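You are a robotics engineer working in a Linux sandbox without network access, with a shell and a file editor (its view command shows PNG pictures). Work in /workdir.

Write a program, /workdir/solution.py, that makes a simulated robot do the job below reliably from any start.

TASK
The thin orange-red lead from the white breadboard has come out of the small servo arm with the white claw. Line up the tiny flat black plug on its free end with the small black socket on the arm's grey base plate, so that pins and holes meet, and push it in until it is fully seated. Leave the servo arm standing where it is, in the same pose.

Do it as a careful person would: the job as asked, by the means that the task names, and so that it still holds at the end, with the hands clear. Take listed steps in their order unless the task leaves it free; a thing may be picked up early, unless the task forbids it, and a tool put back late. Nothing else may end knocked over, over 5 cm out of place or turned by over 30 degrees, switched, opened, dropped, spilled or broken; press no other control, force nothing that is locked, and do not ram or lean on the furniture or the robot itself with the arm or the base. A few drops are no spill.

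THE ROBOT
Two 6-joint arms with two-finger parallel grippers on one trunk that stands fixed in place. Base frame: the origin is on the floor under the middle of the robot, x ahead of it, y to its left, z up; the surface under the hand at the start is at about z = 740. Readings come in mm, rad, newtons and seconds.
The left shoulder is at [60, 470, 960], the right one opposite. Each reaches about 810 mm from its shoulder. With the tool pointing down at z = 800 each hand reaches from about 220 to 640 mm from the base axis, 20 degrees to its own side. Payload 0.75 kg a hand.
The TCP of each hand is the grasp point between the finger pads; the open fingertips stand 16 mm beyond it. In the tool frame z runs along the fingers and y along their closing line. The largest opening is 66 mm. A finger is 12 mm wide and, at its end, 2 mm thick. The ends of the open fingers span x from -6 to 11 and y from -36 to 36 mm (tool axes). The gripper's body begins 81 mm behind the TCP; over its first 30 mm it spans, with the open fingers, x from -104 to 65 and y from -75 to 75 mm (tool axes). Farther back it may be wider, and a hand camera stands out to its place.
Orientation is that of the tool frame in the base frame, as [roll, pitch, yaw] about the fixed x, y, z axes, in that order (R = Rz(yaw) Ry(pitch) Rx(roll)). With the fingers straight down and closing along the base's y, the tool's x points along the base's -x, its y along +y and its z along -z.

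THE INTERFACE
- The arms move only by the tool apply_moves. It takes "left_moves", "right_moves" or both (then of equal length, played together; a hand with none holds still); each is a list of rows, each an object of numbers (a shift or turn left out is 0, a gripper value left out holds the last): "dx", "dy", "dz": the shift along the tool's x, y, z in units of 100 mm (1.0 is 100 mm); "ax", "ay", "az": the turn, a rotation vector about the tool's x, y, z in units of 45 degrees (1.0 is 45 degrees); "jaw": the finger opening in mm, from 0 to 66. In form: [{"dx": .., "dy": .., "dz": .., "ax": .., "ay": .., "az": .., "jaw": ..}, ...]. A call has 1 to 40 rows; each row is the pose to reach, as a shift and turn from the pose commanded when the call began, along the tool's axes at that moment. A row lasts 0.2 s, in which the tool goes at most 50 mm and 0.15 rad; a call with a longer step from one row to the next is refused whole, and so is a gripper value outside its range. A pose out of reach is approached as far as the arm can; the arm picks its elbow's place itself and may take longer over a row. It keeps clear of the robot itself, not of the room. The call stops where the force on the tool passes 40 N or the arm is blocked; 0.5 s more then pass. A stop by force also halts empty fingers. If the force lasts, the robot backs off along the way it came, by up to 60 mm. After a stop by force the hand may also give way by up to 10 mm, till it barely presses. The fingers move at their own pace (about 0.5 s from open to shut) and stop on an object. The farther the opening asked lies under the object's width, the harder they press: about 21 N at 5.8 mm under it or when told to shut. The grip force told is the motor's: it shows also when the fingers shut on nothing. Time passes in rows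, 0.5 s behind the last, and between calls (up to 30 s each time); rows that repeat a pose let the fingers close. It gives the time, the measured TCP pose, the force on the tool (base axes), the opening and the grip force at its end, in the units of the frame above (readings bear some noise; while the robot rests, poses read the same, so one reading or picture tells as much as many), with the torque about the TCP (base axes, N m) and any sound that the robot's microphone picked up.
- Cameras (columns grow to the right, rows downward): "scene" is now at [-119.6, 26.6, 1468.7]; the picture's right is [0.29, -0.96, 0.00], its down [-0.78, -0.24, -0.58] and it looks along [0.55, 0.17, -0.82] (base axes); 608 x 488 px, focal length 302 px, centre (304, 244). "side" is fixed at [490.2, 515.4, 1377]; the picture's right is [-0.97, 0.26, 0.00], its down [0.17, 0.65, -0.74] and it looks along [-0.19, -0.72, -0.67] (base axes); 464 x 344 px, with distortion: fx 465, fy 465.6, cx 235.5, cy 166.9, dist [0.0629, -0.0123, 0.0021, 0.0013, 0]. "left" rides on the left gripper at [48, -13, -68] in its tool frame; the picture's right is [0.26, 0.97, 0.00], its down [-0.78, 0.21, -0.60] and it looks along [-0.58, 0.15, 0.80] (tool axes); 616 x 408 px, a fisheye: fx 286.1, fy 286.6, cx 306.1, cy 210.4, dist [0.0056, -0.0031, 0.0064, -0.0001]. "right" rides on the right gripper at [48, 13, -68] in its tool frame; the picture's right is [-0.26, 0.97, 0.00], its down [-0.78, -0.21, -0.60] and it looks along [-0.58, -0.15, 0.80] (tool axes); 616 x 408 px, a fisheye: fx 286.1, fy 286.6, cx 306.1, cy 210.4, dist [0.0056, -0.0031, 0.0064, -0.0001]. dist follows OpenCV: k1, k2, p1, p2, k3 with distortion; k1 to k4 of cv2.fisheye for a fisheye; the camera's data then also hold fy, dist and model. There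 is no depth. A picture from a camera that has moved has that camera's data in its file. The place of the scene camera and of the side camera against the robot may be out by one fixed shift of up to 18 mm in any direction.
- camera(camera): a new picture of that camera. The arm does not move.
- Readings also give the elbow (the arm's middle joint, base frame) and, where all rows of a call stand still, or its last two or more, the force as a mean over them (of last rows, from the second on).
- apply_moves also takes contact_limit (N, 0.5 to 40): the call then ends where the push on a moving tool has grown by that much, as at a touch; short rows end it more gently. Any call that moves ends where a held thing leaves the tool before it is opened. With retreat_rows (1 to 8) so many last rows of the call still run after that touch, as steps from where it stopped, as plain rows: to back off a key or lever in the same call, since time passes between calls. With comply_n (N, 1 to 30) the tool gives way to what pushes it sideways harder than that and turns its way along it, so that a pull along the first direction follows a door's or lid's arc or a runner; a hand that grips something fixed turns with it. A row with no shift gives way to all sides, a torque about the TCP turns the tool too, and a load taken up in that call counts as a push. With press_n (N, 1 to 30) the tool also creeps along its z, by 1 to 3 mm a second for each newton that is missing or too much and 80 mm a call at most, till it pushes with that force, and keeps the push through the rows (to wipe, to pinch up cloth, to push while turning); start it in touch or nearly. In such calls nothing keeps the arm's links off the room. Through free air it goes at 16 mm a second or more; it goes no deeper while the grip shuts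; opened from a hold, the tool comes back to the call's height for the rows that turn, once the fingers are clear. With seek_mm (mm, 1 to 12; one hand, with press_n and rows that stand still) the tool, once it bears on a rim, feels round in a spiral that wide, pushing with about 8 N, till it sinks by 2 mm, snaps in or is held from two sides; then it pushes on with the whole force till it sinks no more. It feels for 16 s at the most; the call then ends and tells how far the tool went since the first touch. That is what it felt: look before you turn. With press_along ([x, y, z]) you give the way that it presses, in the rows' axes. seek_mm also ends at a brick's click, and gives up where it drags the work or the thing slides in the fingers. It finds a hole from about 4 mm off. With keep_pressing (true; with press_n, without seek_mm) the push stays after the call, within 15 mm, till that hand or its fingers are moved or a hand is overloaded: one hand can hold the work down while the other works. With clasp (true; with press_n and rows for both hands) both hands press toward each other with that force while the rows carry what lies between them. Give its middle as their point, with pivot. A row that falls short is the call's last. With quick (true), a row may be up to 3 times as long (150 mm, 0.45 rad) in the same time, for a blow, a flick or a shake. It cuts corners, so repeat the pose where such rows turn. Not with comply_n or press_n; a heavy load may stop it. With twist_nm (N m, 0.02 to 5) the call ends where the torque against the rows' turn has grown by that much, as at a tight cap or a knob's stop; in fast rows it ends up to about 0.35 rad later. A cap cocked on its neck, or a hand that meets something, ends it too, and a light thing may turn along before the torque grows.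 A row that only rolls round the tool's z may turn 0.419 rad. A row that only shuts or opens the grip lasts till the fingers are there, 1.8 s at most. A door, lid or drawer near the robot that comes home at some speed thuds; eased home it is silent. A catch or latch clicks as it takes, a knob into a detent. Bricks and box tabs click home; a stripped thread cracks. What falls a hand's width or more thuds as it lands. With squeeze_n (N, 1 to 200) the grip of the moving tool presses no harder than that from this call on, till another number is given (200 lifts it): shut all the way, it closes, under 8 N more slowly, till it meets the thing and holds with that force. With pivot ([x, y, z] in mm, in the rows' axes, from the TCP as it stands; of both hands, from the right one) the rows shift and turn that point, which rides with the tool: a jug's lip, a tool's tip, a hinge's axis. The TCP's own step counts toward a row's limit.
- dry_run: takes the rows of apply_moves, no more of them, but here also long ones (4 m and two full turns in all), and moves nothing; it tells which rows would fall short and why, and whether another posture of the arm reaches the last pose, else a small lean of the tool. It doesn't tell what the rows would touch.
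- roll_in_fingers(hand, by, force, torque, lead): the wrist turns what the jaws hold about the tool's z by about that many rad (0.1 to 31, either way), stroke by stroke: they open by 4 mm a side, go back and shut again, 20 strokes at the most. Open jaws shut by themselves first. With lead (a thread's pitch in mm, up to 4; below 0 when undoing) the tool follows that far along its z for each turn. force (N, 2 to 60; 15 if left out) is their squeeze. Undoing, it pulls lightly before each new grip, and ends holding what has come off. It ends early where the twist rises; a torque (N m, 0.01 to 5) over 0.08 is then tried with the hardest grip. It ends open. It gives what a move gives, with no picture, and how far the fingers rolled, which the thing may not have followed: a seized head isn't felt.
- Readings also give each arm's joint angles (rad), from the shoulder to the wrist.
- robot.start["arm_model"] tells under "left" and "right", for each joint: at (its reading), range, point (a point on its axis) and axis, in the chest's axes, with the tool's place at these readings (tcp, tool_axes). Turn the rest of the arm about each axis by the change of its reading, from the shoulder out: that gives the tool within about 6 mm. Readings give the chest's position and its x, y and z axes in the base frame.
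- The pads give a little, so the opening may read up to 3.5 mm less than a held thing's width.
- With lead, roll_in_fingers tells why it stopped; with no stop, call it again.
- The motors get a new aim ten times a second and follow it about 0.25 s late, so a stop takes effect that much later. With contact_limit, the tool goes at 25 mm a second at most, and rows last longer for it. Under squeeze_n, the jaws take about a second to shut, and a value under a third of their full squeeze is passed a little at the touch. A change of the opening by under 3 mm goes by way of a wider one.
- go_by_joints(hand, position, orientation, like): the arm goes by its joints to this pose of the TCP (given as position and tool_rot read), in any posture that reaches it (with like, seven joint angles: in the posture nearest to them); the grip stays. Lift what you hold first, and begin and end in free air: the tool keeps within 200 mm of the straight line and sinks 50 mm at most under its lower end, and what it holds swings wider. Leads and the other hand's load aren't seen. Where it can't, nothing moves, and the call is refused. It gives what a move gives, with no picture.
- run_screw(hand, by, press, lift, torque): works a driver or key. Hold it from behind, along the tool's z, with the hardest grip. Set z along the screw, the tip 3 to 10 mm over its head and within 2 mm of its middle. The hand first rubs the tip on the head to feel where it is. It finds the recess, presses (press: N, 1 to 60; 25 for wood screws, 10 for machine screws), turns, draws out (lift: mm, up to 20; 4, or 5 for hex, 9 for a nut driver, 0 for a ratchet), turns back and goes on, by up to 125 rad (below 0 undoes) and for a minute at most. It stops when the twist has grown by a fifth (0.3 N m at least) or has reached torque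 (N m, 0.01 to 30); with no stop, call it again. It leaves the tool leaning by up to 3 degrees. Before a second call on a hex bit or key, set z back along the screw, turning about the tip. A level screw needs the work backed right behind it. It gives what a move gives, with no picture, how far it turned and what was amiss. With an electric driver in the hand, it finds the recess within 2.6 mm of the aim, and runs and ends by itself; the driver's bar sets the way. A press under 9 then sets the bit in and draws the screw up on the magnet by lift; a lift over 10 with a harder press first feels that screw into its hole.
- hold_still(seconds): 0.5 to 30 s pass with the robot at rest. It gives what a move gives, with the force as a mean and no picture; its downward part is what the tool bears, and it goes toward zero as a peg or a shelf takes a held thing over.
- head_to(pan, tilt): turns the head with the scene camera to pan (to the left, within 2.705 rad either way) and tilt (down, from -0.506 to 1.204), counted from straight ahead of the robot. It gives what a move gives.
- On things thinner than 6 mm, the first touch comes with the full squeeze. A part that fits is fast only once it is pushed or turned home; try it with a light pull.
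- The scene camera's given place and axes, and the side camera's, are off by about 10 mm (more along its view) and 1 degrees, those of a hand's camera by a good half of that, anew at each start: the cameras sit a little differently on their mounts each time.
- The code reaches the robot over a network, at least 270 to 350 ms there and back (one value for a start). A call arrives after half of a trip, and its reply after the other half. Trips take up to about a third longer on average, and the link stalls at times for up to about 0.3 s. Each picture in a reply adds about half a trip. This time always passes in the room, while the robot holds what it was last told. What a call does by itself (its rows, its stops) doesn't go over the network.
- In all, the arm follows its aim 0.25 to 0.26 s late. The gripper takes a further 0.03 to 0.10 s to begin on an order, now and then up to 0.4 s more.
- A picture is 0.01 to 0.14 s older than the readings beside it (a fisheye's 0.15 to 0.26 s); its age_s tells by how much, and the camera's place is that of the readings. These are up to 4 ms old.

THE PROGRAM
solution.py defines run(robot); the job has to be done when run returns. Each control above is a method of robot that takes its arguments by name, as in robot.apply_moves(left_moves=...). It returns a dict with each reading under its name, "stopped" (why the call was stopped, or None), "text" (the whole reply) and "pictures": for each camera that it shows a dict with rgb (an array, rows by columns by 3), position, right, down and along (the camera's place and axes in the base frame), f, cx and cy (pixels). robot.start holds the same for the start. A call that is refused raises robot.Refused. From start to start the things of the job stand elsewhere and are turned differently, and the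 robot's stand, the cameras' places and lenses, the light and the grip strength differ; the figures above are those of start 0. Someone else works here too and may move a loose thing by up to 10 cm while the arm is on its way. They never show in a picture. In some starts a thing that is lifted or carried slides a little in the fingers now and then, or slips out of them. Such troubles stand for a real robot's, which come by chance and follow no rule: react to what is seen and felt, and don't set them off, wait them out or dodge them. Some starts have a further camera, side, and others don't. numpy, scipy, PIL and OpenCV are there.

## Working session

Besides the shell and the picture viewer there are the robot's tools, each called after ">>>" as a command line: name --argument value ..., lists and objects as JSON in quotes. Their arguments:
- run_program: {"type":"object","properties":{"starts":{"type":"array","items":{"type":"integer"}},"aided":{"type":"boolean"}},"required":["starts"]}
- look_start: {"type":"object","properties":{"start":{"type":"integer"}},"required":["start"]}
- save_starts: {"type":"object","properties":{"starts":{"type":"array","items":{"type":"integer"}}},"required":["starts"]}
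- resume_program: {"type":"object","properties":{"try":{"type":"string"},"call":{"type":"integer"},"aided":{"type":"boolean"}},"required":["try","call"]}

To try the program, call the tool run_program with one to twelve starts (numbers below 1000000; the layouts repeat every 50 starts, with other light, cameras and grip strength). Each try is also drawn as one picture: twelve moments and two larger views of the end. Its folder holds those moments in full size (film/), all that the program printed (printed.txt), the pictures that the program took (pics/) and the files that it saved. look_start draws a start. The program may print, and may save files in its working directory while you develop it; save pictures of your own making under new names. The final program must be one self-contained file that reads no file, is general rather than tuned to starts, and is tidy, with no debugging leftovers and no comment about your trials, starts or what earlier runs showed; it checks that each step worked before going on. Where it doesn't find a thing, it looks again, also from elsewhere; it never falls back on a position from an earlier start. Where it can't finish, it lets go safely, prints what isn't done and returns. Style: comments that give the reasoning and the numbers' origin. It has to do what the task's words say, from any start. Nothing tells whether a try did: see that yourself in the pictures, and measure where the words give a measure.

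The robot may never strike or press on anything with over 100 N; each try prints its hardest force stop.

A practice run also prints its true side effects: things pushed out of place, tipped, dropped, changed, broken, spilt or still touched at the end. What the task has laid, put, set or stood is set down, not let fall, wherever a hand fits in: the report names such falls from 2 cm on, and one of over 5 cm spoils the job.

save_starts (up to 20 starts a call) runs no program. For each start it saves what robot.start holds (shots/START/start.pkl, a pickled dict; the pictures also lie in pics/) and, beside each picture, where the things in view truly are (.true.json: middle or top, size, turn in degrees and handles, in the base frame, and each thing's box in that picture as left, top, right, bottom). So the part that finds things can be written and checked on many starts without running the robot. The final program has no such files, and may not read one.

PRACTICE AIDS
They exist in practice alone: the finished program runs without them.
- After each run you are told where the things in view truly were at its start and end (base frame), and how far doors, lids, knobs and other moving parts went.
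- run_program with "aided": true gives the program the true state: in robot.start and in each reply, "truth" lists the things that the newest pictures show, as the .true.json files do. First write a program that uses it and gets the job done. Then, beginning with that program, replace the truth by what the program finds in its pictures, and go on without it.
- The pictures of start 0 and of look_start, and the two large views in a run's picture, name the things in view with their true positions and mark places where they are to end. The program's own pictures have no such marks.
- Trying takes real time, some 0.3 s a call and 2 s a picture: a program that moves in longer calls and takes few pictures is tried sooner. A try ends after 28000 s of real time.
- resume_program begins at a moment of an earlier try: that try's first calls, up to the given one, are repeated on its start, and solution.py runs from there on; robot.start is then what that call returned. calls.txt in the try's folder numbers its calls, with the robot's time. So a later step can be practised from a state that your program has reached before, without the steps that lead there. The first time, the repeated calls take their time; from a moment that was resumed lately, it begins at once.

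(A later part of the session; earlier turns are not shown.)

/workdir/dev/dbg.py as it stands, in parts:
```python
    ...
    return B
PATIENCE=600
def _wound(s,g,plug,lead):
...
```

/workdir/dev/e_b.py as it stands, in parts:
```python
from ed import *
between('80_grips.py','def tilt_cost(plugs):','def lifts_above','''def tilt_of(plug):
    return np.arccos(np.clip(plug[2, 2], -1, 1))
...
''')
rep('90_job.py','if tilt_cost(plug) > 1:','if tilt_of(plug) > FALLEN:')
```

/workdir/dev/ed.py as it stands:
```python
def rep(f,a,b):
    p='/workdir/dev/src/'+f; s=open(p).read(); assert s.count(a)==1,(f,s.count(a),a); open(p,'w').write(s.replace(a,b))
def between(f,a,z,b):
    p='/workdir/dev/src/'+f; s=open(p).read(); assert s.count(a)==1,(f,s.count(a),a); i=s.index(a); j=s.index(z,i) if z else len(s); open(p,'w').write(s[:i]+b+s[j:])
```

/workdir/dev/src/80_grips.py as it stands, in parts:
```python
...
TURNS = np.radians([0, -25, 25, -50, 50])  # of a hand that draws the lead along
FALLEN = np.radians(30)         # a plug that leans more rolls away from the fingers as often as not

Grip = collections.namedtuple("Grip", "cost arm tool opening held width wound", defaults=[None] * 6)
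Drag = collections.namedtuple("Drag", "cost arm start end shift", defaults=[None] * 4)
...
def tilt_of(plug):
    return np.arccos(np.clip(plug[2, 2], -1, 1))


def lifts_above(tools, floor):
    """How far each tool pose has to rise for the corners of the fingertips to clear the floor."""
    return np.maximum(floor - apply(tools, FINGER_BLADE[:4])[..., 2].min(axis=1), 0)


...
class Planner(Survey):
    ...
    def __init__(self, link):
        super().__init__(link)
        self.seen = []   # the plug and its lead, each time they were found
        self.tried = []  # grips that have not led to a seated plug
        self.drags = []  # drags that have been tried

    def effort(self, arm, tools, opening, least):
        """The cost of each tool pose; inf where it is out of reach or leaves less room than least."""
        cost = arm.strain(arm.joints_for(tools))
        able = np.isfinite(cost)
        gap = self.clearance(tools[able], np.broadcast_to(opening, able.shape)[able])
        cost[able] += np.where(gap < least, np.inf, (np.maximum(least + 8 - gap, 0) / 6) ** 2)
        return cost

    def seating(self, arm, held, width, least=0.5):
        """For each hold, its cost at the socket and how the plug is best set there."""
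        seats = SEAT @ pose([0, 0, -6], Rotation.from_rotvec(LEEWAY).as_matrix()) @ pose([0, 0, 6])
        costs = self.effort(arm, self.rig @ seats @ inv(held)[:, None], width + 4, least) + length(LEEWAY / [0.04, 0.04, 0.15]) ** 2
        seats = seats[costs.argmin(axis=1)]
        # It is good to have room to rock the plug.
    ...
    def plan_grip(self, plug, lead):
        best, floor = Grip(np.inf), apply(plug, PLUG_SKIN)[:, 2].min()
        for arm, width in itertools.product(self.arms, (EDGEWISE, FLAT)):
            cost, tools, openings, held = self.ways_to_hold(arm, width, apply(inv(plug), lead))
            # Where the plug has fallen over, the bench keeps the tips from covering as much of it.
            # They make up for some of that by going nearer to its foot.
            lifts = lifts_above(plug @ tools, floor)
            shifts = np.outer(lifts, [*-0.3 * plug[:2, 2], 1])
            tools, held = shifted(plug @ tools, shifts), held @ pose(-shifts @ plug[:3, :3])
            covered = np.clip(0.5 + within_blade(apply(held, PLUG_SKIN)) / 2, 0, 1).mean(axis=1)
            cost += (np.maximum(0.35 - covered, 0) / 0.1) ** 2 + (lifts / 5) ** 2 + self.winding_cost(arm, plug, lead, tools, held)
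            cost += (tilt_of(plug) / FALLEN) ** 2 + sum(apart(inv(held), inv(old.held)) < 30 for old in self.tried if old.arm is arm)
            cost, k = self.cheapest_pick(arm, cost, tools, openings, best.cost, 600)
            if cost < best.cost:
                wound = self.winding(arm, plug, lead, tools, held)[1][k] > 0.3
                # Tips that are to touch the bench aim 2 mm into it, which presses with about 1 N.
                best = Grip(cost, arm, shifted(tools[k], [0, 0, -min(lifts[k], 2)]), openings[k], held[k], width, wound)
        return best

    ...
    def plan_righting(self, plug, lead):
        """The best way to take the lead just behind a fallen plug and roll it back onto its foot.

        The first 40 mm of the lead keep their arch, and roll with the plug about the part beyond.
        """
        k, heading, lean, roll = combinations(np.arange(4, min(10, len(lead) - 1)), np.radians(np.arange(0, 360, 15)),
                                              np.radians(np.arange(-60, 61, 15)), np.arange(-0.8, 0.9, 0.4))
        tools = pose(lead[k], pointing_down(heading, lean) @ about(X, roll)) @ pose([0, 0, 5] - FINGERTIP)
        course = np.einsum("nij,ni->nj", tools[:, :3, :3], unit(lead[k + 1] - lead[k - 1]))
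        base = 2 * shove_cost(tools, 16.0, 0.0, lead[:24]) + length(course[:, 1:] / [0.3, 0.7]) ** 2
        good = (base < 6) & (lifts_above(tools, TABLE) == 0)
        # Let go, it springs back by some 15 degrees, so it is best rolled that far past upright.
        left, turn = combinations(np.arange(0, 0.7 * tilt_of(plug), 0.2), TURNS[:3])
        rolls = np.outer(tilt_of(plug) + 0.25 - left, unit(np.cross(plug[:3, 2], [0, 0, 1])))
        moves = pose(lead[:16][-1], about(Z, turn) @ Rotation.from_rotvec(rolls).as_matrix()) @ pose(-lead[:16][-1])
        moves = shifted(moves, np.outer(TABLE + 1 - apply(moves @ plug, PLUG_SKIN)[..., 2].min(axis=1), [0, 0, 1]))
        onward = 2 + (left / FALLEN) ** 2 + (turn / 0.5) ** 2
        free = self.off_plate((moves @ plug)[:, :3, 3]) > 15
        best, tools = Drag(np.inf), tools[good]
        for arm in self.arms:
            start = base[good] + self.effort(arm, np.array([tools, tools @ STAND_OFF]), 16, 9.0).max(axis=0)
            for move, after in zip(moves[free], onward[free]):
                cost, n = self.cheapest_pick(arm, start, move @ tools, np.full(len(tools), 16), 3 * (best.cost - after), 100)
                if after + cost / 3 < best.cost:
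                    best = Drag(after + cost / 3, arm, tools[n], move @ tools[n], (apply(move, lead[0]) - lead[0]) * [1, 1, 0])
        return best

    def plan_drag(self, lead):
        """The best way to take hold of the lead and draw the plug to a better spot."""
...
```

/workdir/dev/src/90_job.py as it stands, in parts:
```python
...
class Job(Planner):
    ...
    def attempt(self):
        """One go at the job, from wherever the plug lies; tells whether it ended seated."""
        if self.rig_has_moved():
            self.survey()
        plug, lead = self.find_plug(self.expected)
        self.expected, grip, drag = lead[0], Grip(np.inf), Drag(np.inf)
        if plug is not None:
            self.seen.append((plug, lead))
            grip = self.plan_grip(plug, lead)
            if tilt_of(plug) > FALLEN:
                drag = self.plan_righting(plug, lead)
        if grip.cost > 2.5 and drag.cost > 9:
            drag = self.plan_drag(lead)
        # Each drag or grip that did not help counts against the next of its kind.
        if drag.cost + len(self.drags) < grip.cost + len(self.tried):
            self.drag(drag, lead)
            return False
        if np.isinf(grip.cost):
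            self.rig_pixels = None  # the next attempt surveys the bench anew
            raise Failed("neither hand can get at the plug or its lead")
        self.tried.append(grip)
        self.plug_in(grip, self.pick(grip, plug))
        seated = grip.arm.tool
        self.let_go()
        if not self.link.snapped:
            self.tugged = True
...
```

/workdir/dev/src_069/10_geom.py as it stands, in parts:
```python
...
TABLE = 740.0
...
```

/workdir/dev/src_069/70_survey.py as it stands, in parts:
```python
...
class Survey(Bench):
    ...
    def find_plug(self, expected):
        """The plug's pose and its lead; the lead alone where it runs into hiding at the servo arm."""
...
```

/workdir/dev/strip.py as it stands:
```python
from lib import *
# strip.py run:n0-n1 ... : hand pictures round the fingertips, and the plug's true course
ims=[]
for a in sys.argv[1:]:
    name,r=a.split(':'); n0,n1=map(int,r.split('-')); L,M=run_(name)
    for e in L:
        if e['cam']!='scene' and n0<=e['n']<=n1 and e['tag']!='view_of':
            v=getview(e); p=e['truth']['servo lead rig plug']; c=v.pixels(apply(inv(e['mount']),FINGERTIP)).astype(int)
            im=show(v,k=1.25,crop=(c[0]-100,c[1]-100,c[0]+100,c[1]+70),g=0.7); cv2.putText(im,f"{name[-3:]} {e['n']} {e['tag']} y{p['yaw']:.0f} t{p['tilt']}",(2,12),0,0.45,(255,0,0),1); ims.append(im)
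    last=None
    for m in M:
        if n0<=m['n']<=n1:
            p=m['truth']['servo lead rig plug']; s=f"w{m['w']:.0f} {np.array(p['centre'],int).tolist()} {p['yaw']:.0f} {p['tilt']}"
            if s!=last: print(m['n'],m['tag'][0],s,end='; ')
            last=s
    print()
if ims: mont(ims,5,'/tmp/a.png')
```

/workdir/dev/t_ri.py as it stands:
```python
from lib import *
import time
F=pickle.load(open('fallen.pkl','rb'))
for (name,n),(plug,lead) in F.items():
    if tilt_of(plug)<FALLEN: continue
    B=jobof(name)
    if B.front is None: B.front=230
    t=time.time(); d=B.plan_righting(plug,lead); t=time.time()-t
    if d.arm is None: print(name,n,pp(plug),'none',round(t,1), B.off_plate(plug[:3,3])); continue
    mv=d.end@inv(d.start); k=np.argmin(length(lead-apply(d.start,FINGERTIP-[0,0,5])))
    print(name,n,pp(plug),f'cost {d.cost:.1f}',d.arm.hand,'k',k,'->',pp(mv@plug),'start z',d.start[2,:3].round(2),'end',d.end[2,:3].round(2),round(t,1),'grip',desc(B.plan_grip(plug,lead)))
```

View /tmp/a.png

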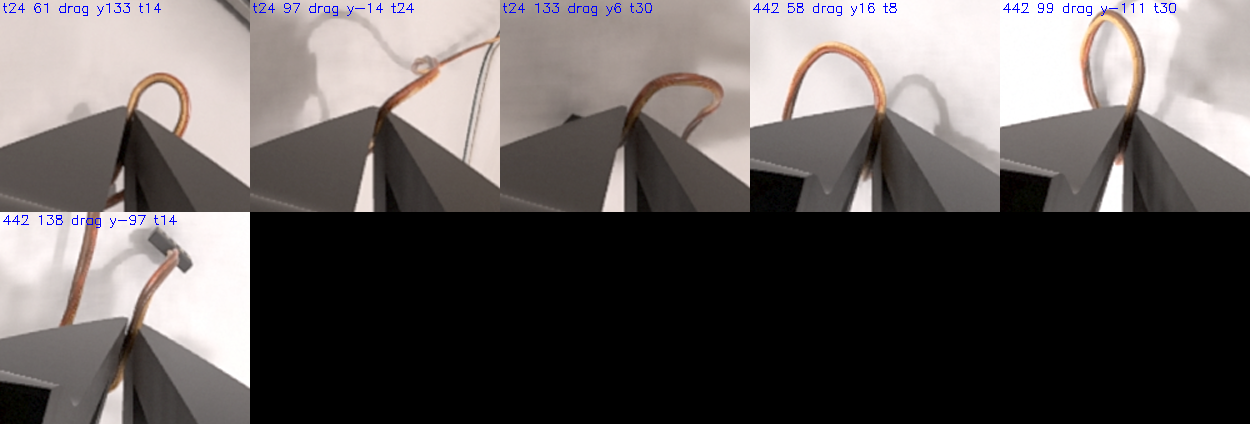

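```bash
cd /workdir/dev; cat > e_c.py <<'EOF'
from ed import *
rep('80_grips.py','''FALLEN = np.radians(30)         # a plug that leans more rolls away from the fingers as often as not
''','''FALLEN = np.radians(30)         # a plug that leans more is worth standing up again
''')
rep('80_grips.py','''            cost += (tilt_of(plug) / FALLEN) ** 2 + sum(''','''            # A plug that lies on a face mostly rolls away from the fingers.
            cost += 5 * plug[2, 0] ** 2 + sum(''')
between('90_job.py','''        plug, lead = self.find_plug(self.expected)
''','''        if np.isinf(grip.cost):''','''        plug, lead = self.find_plug(self.expected)
        self.expected = lead[0]
        grip, drag = self.options(plug, lead)
        # Each drag or grip that did not help counts against the next of its kind.
        if drag.cost + len(self.drags) < grip.cost + len(self.tried):
            self.drag(drag, lead)
            return False
''')
rep('80_grips.py','''        self.seen = []   # the plug and its lead, each time they were found
        self.tried = []  # grips that have not led to a seated plug
        self.drags = []  # drags that have been tried
''','''        self.seen = []          # the plug and its lead, each time they were found
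        self.tried = []         # grips that have not led to a seated plug
        self.drags = []         # drags that have been tried
        self.leaned = np.inf    # the plug's tilt, if the last plan was to stand it up

    def options(self, plug, lead):
        """The best grip and, unless that is a good one, the best drag. The plug is None if hidden."""
        grip, leaned, self.leaned = Grip(np.inf), self.leaned, np.inf
        if plug is not None:
            self.seen.append((plug, lead))
            grip = self.plan_grip(plug, lead)
            # A twisted lead lays the plug down again, so it is stood up only while that helps.
            if FALLEN < tilt_of(plug) < leaned - 0.15 and (righting := self.plan_righting(plug, lead)).cost < 7:
                self.leaned = tilt_of(plug)
                return grip, righting
        return grip, self.plan_drag(lead) if grip.cost > 2.5 else Drag(np.inf)
''')
EOF
python e_c.py; sed -n 15,45p src/90_job.py; sed -i 's/^PATIENCE=600/PATIENCE=450/' dbg.py; ./mk.sh
```

```text
        self.working = None   # the arm whose hand is down among the things
        self.put_down = None  # the tool pose at which that hand, if shut, can let go
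        self.tugged = False   # whether the plug has once come out on being let go

    def attempt(self):
        """One go at the job, from wherever the plug lies; tells whether it ended seated."""
        if self.rig_has_moved():
            self.survey()
        plug, lead = self.find_plug(self.expected)
        self.expected = lead[0]
        grip, drag = self.options(plug, lead)
        # Each drag or grip that did not help counts against the next of its kind.
        if drag.cost + len(self.drags) < grip.cost + len(self.tried):
            self.drag(drag, lead)
            return False
        if np.isinf(grip.cost):
            self.rig_pixels = None  # the next attempt surveys the bench anew
            raise Failed("neither hand can get at the plug or its lead")
        self.tried.append(grip)
        self.plug_in(grip, self.pick(grip, plug))
        seated = grip.arm.tool
        self.let_go()
        if not self.link.snapped:
            self.tugged = True
            raise Failed("the plug came out again when it was let go")
        if not self.display_lit():
            self.unplug(grip, seated)
            raise Failed("the display stays dark, so the pins have not met")
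        return True

    def stand_off(self, arm, tool, opening):
1925 ../solution.py
```

>>> resume_program --try "050_start24" --call 127 --aided true

```text
start 24: the program ran to its end; ended at 841 s after 229 calls; force stops 0; side effects: none; picture: runs/082_start24/film.png
truly, at the start (base frame, mm): servo lead rig plug middle [456.0, 176.0, 746.0], turned 36.0 degrees; servo claw rig middle [432.0, -114.0, 765.0], turned -159.0 degrees; claw finger middle [295.0, -145.0, 828.0], turned to 17.5 degrees (shut 0.0, open 35.0); claw boom middle [385.0, -122.0, 826.0], turned to -0.0 degrees (shut -25.0, open 50.0); claw thumb middle [309.0, -182.0, 828.0], turned to 17.5 degrees (shut 0.0, open 35.0); claw wrist middle [336.0, -144.0, 815.0], turned to 0.0 degrees (shut -75.0, open 75.0); claw turntable middle [431.0, -111.0, 815.0], turned to -0.0 degrees (shut -75.0, open 75.0); roll knob middle [494.0, 294.0, 769.0], turned to -0.0 degrees (shut -150.0, open 150.0); tilt knob middle [513.0, 269.0, 769.0], turned to -50.0 degrees (shut -150.0, open 150.0); pan knob middle [474.0, 319.0, 769.0], turned to 0.0 degrees (shut -150.0, open 150.0); claw knob middle [533.0, 244.0, 769.0], turned to 0.0 degrees (shut -150.0, open 150.0); knob board middle [522.0, 287.0, 760.0], turned -52.0 degrees; servo lead middle [585.0, 226.0, 758.0]; claw wire middle [566.0, 344.0, 798.0]; crocodile clip middle [609.0, 288.0, 793.0], turned -142.0 degrees; pan wire middle [555.0, 365.0, 794.0]
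truly, at the end (base frame, mm): servo lead rig plug middle [356.0, 91.0, 744.0], turned 172.0 degrees; servo claw rig middle [432.0, -114.0, 765.0], turned -159.0 degrees; stripboard middle [475.0, -595.0, 748.0], turned -84.0 degrees; pliers middle [557.0, -616.0, 748.0], turned -94.0 degrees; tilt knob middle [513.0, 269.0, 769.0], turned to -50.0 degrees (shut -150.0, open 150.0); weight disc middle [599.0, 363.0, 768.0], turned -102.0 degrees; claw thumb middle [309.0, -182.0, 828.0], turned to 17.5 degrees (shut 0.0, open 35.0); knob board middle [522.0, 287.0, 760.0], turned -52.0 degrees; breadboard middle [634.0, 371.0, 806.0], turned -142.0 degrees; claw knob middle [533.0, 244.0, 769.0], turned to 0.0 degrees (shut -150.0, open 150.0); fibreboard base plate middle [632.0, 450.0, 742.0], turned -113.0 degrees; claw finger middle [295.0, -145.0, 828.0], turned to 17.5 degrees (shut 0.0, open 35.0); claw wrist middle [336.0, -144.0, 815.0], turned to 0.0 degrees (shut -75.0, open 75.0); claw boom middle [385.0, -122.0, 826.0], turned to -0.0 degrees (shut -25.0, open 50.0); test cube middle [650.0, -335.0, 748.0], turned -78.0 degrees; screw dish middle [680.0, -410.0, 753.0], turned -90.0 degrees
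truly, parts that move: claw finger turns from 0 (shut) to 35 (open) degrees: 17.5 at the start, 17.5 to 17.5 on the way, 17.5 at the end; claw boom turns from -25 (shut) to 50 (open) degrees: -0 at the start, -0 to -0 on the way, -0 at the end; claw thumb turns from 0 (shut) to 35 (open) degrees: 17.5 at the start, 17.5 to 17.5 on the way, 17.5 at the end; claw wrist turns from -75 (shut) to 75 (open) degrees: 0 at the start, 0 to 0 on the way, 0 at the end; claw turntable turns from -75 (shut) to 75 (open) degrees: -0 at the start, -0 to -0 on the way, -0 at the end; roll knob turns from -150 (shut) to 150 (open) degrees: -0 at the start, -0 to -0 on the way, -0 at the end; tilt knob turns from -150 (shut) to 150 (open) degrees: -50 at the start, -50 to -50 on the way, -50 at the end; pan knob turns from -150 (shut) to 150 (open) degrees: 0 at the start, 0 to 0 on the way, 0 at the end
stored s.pkl 33
[43] [421.4  47.3 746.8] yaw 91 tilt 69 46 grip 7.9 right w3 lean 27 open 27
   wound 0.00 est 495
aim [-1. -0. -0.] 1.0
lead 0.8 1.0
dragged 3.08 left [0.8 3.1] -0.0
[79] [417.8  47.5 747. ] yaw 109 tilt 74 45 grip none
aim [0. 0. 0.] 1.0
lead 1.4 1.0
dragged 7.6 left [-82.   19.2] -25.0
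[115] [356.4  80.8 746.6] yaw 95 tilt 72 46 grip 8.5 right w3 lean 31 open 19
   wound 0.01 est 495
aim [0. 1. 0.] 1.05
lead 1.4 1.0
dragged 2.48 left [-0.5 -2.7] 0.0
[151] [356.6  75.4 745.8] yaw 103 tilt 73 46 grip 9.4 right w3 lean 15 open 19
   wound 0.01 est 495
[173] held like this, the plug cannot be brought to the socket @seat_for<plug_in<attempt<run
[198] [350.3  72.7 744.9] yaw 101 tilt 72 37 grip 11.7 right w3 lean 16 open 19
   wound 0.01 est 495
aim [0. 1. 0.] 1.06
lead 1.1 1.0
dragged 3.23 left [3.5 9.2] -21.0
Not done: the plug is not in its socket.
END 229 840.5 TRUE [356.0, 91.0, 744.0] inrig [  -2.5 -218.6    4. ] yaw 172.0 tilt 87
```

```bash
cd /workdir/runs; python - <<'EOF'
import glob,re,collections
D=collections.defaultdict(list)
for d in sorted(glob.glob('0[6-7]*_start*')):
    r=int(d[:3])
    if r<62 or r>71: continue
    n=int(d.split('start')[1]); 
    try: c=open(d+'/calls.txt').read().strip().split('\n')
    except: continue
    D[n%50].append(len(c))
print(' '.join(f"L{k}:{v}" for k,v in sorted(D.items())))
EOF
cd ../dev; python strip.py 082_start24:50-72 082_start24:122-143 082_start24:155-180
```

```text
L0:[129] L1:[129] L2:[89] L3:[91, 135, 131] L4:[96] L5:[164, 128] L6:[108, 93] L7:[205, 135] L8:[96, 93] L9:[92, 91] L10:[141] L11:[92] L12:[168] L13:[95] L14:[90, 90] L15:[164, 91] L16:[95] L17:[99, 94] L18:[123, 132] L19:[130] L20:[93] L21:[102, 93, 92] L22:[93, 93] L23:[133, 91] L24:[135] L25:[93] L26:[91] L27:[95] L28:[135] L29:[95] L30:[95] L31:[173] L32:[125] L33:[667] L34:[93] L35:[241, 186, 128] L36:[1023] L37:[95] L38:[130, 168] L39:[94] L40:[183] L41:[90] L42:[71, 150, 199] L43:[104] L44:[92] L45:[137, 134] L46:[96] L47:[89] L48:[144] L49:[127]
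50 c w16 [420, 51, 747] 143 70; 52 c w15 [420, 51, 747] 143 70; 53 c w14 [420, 51, 747] 143 70; 55 g w1 [406, 46, 747] -168 88; 56 f w1 [406, 47, 747] -167 87; 57 f w1 [410, 50, 753] 164 39; 58 c w1 [411, 50, 750] 165 40; 59 c w1 [409, 49, 750] 164 40; 61 g w6 [416, 51, 747] 169 74; 62 c w9 [416, 51, 747] 169 74; 63 c w14 [416, 51, 747] 169 74; 
122 c w16 [355, 85, 747] 153 73; 127 g w1 [357, 86, 747] 154 78; 128 f w1 [354, 87, 748] 140 66; 129 f w1 [352, 74, 746] 116 8; 130 c w1 [351, 73, 746] 113 7; 131 c w1 [351, 73, 746] 113 9; 133 g w7 [355, 78, 746] 154 72; 134 c w11 [355, 78, 746] 155 72; 135 c w16 [355, 78, 746] 155 72; 
157 c w18 [355, 78, 746] 155 72; 163 c w18 [354, 79, 746] 174 85; 164 c w18 [354, 79, 746] 176 85; 165 c w18 [354, 79, 746] 170 81; 166 c w18 [353, 79, 746] 175 85; 167 g w2 [352, 75, 751] 113 38; 168 f w2 [346, 66, 765] 113 37; 172 f w2 [503, -100, 789] -167 8; 174 f w2 [505, -98, 798] -167 8; 176 f w2 [351, 75, 754] 114 38; 177 c w2 [351, 75, 750] 114 38; 178 c w2 [350, 74, 749] 114 37; 179 g w7 [350, 75, 747] 120 45; 180 c w11 [350, 77, 746] 142 68; 
```

View /tmp/a.png

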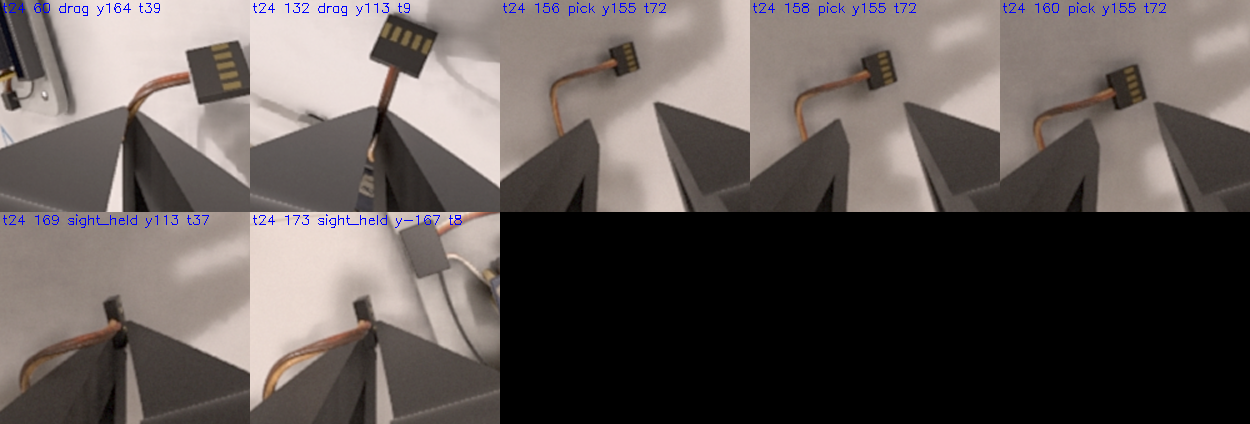

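```bash
cd /workdir/dev; cat > e_d.py <<'EOF'
from ed import *
rep('80_grips.py','''(lifts_above(tools, TABLE) == 0)
''','''(lifts_above(tools, TABLE + 9 * np.abs(tools[:, 2, 1])) == 0)  # room for the lower finger
''')
EOF
python e_d.py; python t_ri.py | cut -c1-130; sed -i 's/^PATIENCE=450/PATIENCE=600/' dbg.py; ./mk.sh; cp -r src src_083
```

```text
050_start24 127 [423.7  47.7 746.8] yaw 91 tilt 69 cost 3.7 left k 4 -> [422.4  43.5 747.7] yaw 113 tilt 9 start z [-0.    0.39 -0
050_start24 164 [495.8  54.9 747.8] yaw 62 tilt 67 cost 3.1 left k 4 -> [493.9  53.  747.7] yaw 82 tilt 9 start z [-0.    0.39 -0.
050_start24 211 [500.3  59.8 747.1] yaw 51 tilt 57 cost 3.3 left k 4 -> [486.1  50.2 747.3] yaw 93 tilt 3 start z [-0.    0.39 -0.
050_start24 295 [433.4  39.7 746.4] yaw 83 tilt 70 cost 4.2 left k 5 -> [432.4  37.2 748.3] yaw 105 tilt 20 start z [-0.26  0.   -
061_start442 156 [361.7  73.7 745.8] yaw -1 tilt 48 cost 2.3 left k 6 -> [371.9  72.3 747.4] yaw 2 tilt 14 start z [-0.87  0.   -0
061_start442 193 [364.8  56.3 743.7] yaw -0 tilt 64 cost 2.4 left k 8 -> [380.5  56.3 747.1] yaw -1 tilt 3 start z [ 0.5   0.   -0
061_start442 231 [265.8  99.6 741.6] yaw -60 tilt 81 cost 2.9 left k 8 -> [276.4  81.5 747.2] yaw -61 tilt 9 start z [ 0.71  0.   
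061_start442 316 [240.9 141.6 746.7] yaw -52 tilt 88 cost 3.9 left k 5 -> [255.3 114.7 747.2] yaw -80 tilt 9 start z [-0.71 -0.28 
061_start442 425 [275.5 147.5 741.9] yaw -103 tilt 86 cost 2.8 left k 9 -> [270.  124.2 747.2] yaw -105 tilt 9 start z [-0.5  -0.3
061_start442 525 [264.9 151.7 742.6] yaw -100 tilt 71 cost 2.3 left k 9 -> [259.  113.8 747.1] yaw -101 tilt 3 start z [-0.5  -0.3
064_start542 109 [368.8  79.6 744.6] yaw 28 tilt 48 cost 2.1 left k 7 -> [383.2  87.3 747.2] yaw 28 tilt 14 start z [-0.71 -0.28 -
064_start542 146 [373.1 116.  746. ] yaw 50 tilt 55 cost 2.3 left k 5 -> [363.8 109.2 747.7] yaw 58 tilt 14 start z [ 0.5   0.34 -
068_start615 40 [319.1  95.3 745.7] yaw -54 tilt 34 cost 2.2 left k 8 -> [316.5  99.  747.2] yaw -54 tilt 14 start z [ 0.5  -0.34 
075_start521183 41 [281.9  90.  741.9] yaw -100 tilt 89 cost 3.3 left k 8 -> [278.8  72.6 747.3] yaw -107 tilt 9 start z [-0.26  0
075_start521183 87 [277.9  92.9 741.7] yaw -103 tilt 90 cost 3.1 left k 9 -> [273.7  74.3 747.2] yaw -102 tilt 9 start z [-0.26  0
075_start521183 129 [268.5  87.7 743.4] yaw -102 tilt 88 cost 3.9 left k 9 -> [264.9  71.2 747.5] yaw -112 tilt 20 start z [-0.26 
1925 ../solution.py
```

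>>> run_program --starts '[733,736,742,724,735,707,731,740,715,712,783,786]' --aided true

```text
start 733: the program ran to its end; ended at 606 s after 371 calls; force stops 0; side effects: none; picture: runs/083_start733/film.png
truly, at the start (base frame, mm): servo lead rig plug middle [286.0, 57.0, 746.0], turned 165.0 degrees; servo claw rig middle [396.0, -62.0, 765.0], turned 18.0 degrees; claw turntable middle [397.0, -65.0, 815.0], turned to -0.0 degrees (shut -75.0, open 75.0); claw boom middle [443.0, -57.0, 826.0], turned to -0.0 degrees (shut -25.0, open 50.0); claw thumb middle [522.0, -1.0, 828.0], turned to 17.5 degrees (shut 0.0, open 35.0); claw wrist middle [493.0, -37.0, 815.0], turned to 0.0 degrees (shut -75.0, open 75.0); pan knob middle [474.0, 219.0, 769.0], turned to 0.0 degrees (shut -150.0, open 150.0); claw finger middle [534.0, -39.0, 828.0], turned to 17.5 degrees (shut 0.0, open 35.0); servo lead middle [510.0, 131.0, 764.0]; knob board middle [522.0, 187.0, 760.0], turned -52.0 degrees; crocodile clip middle [550.0, 262.0, 800.0], turned -142.0 degrees; claw wire middle [566.0, 244.0, 798.0]; roll wire middle [553.0, 266.0, 793.0]; pan wire middle [555.0, 265.0, 794.0]; tilt wire middle [599.0, 230.0, 801.0]; crocodile clip middle [608.0, 188.0, 793.0], turned -142.0 degrees
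truly, at the end (base frame, mm): servo lead rig plug middle [241.0, 91.0, 747.0], turned -97.0 degrees; servo claw rig middle [396.0, -62.0, 765.0], turned 18.0 degrees; crocodile clip middle [550.0, 262.0, 800.0], turned -142.0 degrees; pan wire middle [555.0, 265.0, 794.0]; stripboard middle [475.0, -695.0, 748.0], turned -84.0 degrees; test cube middle [650.0, -435.0, 748.0], turned -78.0 degrees; pliers middle [557.0, -715.0, 748.0], turned -94.0 degrees; breadboard middle [634.0, 271.0, 806.0], turned -142.0 degrees; weight disc middle [598.0, 263.0, 768.0], turned -102.0 degrees; fibreboard base plate middle [632.0, 351.0, 742.0], turned -113.0 degrees; screw dish middle [680.0, -510.0, 753.0], turned -90.0 degrees; knob board middle [522.0, 187.0, 760.0], turned -52.0 degrees; servo lead middle [489.0, 150.0, 764.0]; crocodile clip middle [608.0, 188.0, 793.0], turned -142.0 degrees; claw knob middle [533.0, 144.0, 769.0], turned to -0.0 degrees (shut -150.0, open 150.0)
truly, parts that move: claw turntable turns from -75 (shut) to 75 (open) degrees: -0 at the start, -0 to -0 on the way, -0 at the end; claw boom turns from -25 (shut) to 50 (open) degrees: -0 at the start, -0.9 to -0 on the way, -0.9 at the end; claw thumb turns from 0 (shut) to 35 (open) degrees: 17.5 at the start, 17.5 to 17.5 on the way, 17.5 at the end; claw wrist turns from -75 (shut) to 75 (open) degrees: 0 at the start, 0 to 0.4 on the way, 0.4 at the end; pan knob turns from -150 (shut) to 150 (open) degrees: 0 at the start, 0 to 0 on the way, -0 at the end; claw finger turns from 0 (shut) to 35 (open) degrees: 17.5 at the start, 17.5 to 17.5 on the way, 17.5 at the end; claw knob turns from -150 (shut) to 150 (open) degrees: 0 at the start, 0 to 0 on the way, -0 at the end; tilt knob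 turns from -150 (shut) to 150 (open) degrees: -50 at the start, -50 to -50 on the way, -50 at the end
stored s.pkl 30
[40] [281.5  59.5 745.9] yaw 166 tilt 0 25 grip 1.6 left w12 lean 24 open 20
   wound 0.77 est 408
slack 10.98
slack 10.85
[279] the plug does not go into the socket @plug_in<attempt<run<run
[303] [274.1  55.4 745.4] yaw -162 tilt 66 34 grip 7.3 left w3 lean 1 open 21
   wound 1.00 est 408
aim [-2. -1. -0.] 1.27
lead 0.8 1.0
dragged 3.52 left [9.2 2. ] 0.0
[341] [281.5  68.5 747.1] yaw -162 tilt 60 46 grip 9.7 right w3 lean 35 open 21
   wound 1.00 est 408
aim [0. 0. 0.] 1.0
lead 1.3 1.0
dragged 2.71 left [-44.  56.] 25.0
Not done: the plug is not in its socket.
END 371 606.1 TRUE [241.0, 91.0, 747.0] inrig [-100.1  193.4    7. ] yaw -97.0 tilt 60

start 736: the program ran to its end; ended at 212 s after 91 calls; force stops 0; side effects: none; picture: runs/083_start736/film.png
truly, at the start (base frame, mm): servo lead rig plug middle [498.0, 46.0, 746.0], turned -112.0 degrees; servo claw rig middle [443.0, -158.0, 765.0], turned 173.0 degrees; claw boom middle [398.0, -143.0, 826.0], turned to -0.0 degrees (shut -25.0, open 50.0); claw thumb middle [303.0, -162.0, 828.0], turned to 17.5 degrees (shut 0.0, open 35.0); claw finger middle [308.0, -123.0, 828.0], turned to 17.5 degrees (shut 0.0, open 35.0); claw wrist middle [344.0, -140.0, 815.0], turned to 0.0 degrees (shut -75.0, open 75.0); claw turntable middle [443.0, -155.0, 815.0], turned to -0.0 degrees (shut -75.0, open 75.0); pan knob middle [524.0, 219.0, 769.0], turned to 0.0 degrees (shut -150.0, open 150.0); roll knob middle [544.0, 194.0, 769.0], turned to -0.0 degrees (shut -150.0, open 150.0); knob board middle [572.0, 187.0, 760.0], turned -52.0 degrees; crocodile clip middle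 [600.0, 262.0, 800.0], turned -142.0 degrees; claw wire middle [616.0, 244.0, 798.0]; roll wire middle [603.0, 266.0, 793.0]; pan wire middle [605.0, 265.0, 794.0]; tilt wire middle [649.0, 230.0, 801.0]; crocodile clip middle [659.0, 188.0, 793.0], turned -142.0 degrees
truly, at the end (base frame, mm): servo lead rig plug middle [492.0, -185.0, 762.0], turned 173.0 degrees; servo claw rig middle [443.0, -158.0, 765.0], turned 173.0 degrees; claw thumb middle [303.0, -162.0, 828.0], turned to 17.5 degrees (shut 0.0, open 35.0); stripboard middle [525.0, -695.0, 748.0], turned -84.0 degrees; crocodile clip middle [600.0, 262.0, 800.0], turned -142.0 degrees; claw boom middle [398.0, -143.0, 826.0], turned to -0.1 degrees (shut -25.0, open 50.0); claw turntable middle [443.0, -155.0, 815.0], turned to 0.0 degrees (shut -75.0, open 75.0); pan wire middle [605.0, 265.0, 794.0]; claw wrist middle [344.0, -140.0, 815.0], turned to 0.0 degrees (shut -75.0, open 75.0); claw finger middle [307.0, -122.0, 828.0], turned to 17.5 degrees (shut 0.0, open 35.0); test cube middle [700.0, -435.0, 748.0], turned -78.0 degrees; pliers middle [607.0, -716.0, 748.0], turned -94.0 degrees; weight disc middle [649.0, 263.0, 768.0], turned -102.0 degrees; breadboard middle [684.0, 271.0, 806.0], turned -142.0 degrees; fibreboard base plate middle [682.0, 350.0, 742.0], turned -113.0 degrees; knob board middle [572.0, 187.0, 760.0], turned -52.0 degrees
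truly, parts that move: claw boom turns from -25 (shut) to 50 (open) degrees: -0 at the start, -0.1 to -0 on the way, -0.1 at the end; claw thumb turns from 0 (shut) to 35 (open) degrees: 17.5 at the start, 17.5 to 17.5 on the way, 17.5 at the end; claw finger turns from 0 (shut) to 35 (open) degrees: 17.5 at the start, 17.5 to 17.5 on the way, 17.5 at the end; claw wrist turns from -75 (shut) to 75 (open) degrees: 0 at the start, 0 to 0 on the way, 0 at the end; claw turntable turns from -75 (shut) to 75 (open) degrees: -0 at the start, -0 to -0 on the way, 0 at the end; pan knob turns from -150 (shut) to 150 (open) degrees: 0 at the start, 0 to 0 on the way, 0 at the end; roll knob turns from -150 (shut) to 150 (open) degrees: -0 at the start, -0 to -0 on the way, -0 at the end; claw knob turns from -150 (shut) to 150 (open) degrees: 0 at the start, 0 to 0 on the way, 0 at the end
stored s.pkl 30
[40] [500.   45.1 745.2] yaw -112 tilt 1 46 grip 3.6 right w3 lean -20 open 21
   wound 0.00 est 489
  [70] ['heard: snap']
ins 0 2 0 [ 0.6  0.1  2.2  0.1 -0.   0. ] 2.1
END 91 211.7 TRUE [492.0, -185.0, 762.0] inrig [-51.9  20.8  22. ] yaw 173.0 tilt 0

start 742: the program ran to its end; ended at 310 s after 134 calls; force stops 0; side effects: none; picture: runs/083_start742/film.png
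truly, at the start (base frame, mm): servo lead rig plug middle [503.0, 117.0, 746.0], turned 17.0 degrees; servo claw rig middle [468.0, -119.0, 765.0], turned 151.0 degrees; claw thumb middle [337.0, -70.0, 828.0], turned to 17.5 degrees (shut 0.0, open 35.0); claw finger middle [356.0, -35.0, 828.0], turned to 17.5 degrees (shut 0.0, open 35.0); claw wrist middle [383.0, -66.0, 815.0], turned to 0.0 degrees (shut -75.0, open 75.0); claw boom middle [432.0, -89.0, 826.0], turned to -0.0 degrees (shut -25.0, open 50.0); claw turntable middle [470.0, -116.0, 815.0], turned to -0.0 degrees (shut -75.0, open 75.0); knob board middle [572.0, 287.0, 760.0], turned -52.0 degrees; crocodile clip middle [600.0, 362.0, 800.0], turned -142.0 degrees; servo lead middle [625.0, 202.0, 757.0]; claw wire middle [616.0, 344.0, 798.0]; roll wire middle [603.0, 366.0, 793.0]; pan wire middle [605.0, 365.0, 794.0]; crocodile clip middle [658.0, 288.0, 793.0], turned -142.0 degrees; tilt wire middle [649.0, 330.0, 801.0]; weight disc middle [648.0, 363.0, 768.0], turned -102.0 degrees
truly, at the end (base frame, mm): servo lead rig plug middle [504.0, -162.0, 762.0], turned 151.0 degrees; servo claw rig middle [468.0, -119.0, 765.0], turned 151.0 degrees; stripboard middle [525.0, -595.0, 748.0], turned -84.0 degrees; crocodile clip middle [605.0, 339.0, 803.0], turned -159.0 degrees; pan wire middle [610.0, 340.0, 796.0]; pliers middle [607.0, -615.0, 748.0], turned -94.0 degrees; knob board middle [559.0, 275.0, 760.0], turned -67.0 degrees; weight disc middle [648.0, 363.0, 768.0], turned -102.0 degrees; fibreboard base plate middle [682.0, 450.0, 742.0], turned -113.0 degrees; claw turntable middle [470.0, -116.0, 815.0], turned to -0.0 degrees (shut -75.0, open 75.0); crocodile clip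 middle [639.0, 252.0, 791.0], turned -159.0 degrees; breadboard middle [689.0, 323.0, 806.0], turned -159.0 degrees; claw boom middle [432.0, -89.0, 826.0], turned to -0.1 degrees (shut -25.0, open 50.0); test cube middle [700.0, -335.0, 748.0], turned -78.0 degrees; screw dish middle [730.0, -410.0, 753.0], turned -90.0 degrees; claw thumb middle [337.0, -70.0, 828.0], turned to 17.5 degrees (shut 0.0, open 35.0)
truly, parts that move: claw thumb turns from 0 (shut) to 35 (open) degrees: 17.5 at the start, 17.5 to 17.5 on the way, 17.5 at the end; claw finger turns from 0 (shut) to 35 (open) degrees: 17.5 at the start, 17.5 to 17.5 on the way, 17.5 at the end; claw wrist turns from -75 (shut) to 75 (open) degrees: 0 at the start, 0 to 0 on the way, 0 at the end; claw boom turns from -25 (shut) to 50 (open) degrees: -0 at the start, -0.1 to -0 on the way, -0.1 at the end; claw turntable turns from -75 (shut) to 75 (open) degrees: -0 at the start, -0 to -0 on the way, -0 at the end; tilt knob turns from -150 (shut) to 150 (open) degrees: -50 at the start, -50 to -50 on the way, -50 at the end; claw knob turns from -150 (shut) to 150 (open) degrees: 0 at the start, 0 to 0 on the way, 0 at the end; roll knob turns from -150 (shut) to 150 (open) degrees: -0 at the start, -0 to -0 on the way, -0 at the end
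stored s.pkl 34
[44] [506.6 114.1 745.2] yaw 17 tilt 4 46 grip none
aim [-0.  1. -0.] 1.02
lead 0.3 1.0
dragged 8.9 left [-100.6  -17.5] 50.0
[80] [383.3 104.9 745.1] yaw 79 tilt 2 46 grip 2.0 right w3 lean 42 open 17
   wound 0.00 est 555
  [113] ['heard: snap']
ins 0 1 0 [-0.2 -0.9  1.5 -0.1  0.6  0.4] 2.2
The socket lies at the end of the lead's reach, so the breadboard may have been drawn along.
END 134 309.9 TRUE [504.0, -162.0, 762.0] inrig [-52.3  20.2  22. ] yaw 151.0 tilt 0

start 724: the program ran to its end; ended at 700 s after 262 calls; force stops 1, the hardest at 40 N; side effects: none; picture: runs/083_start724/film.png
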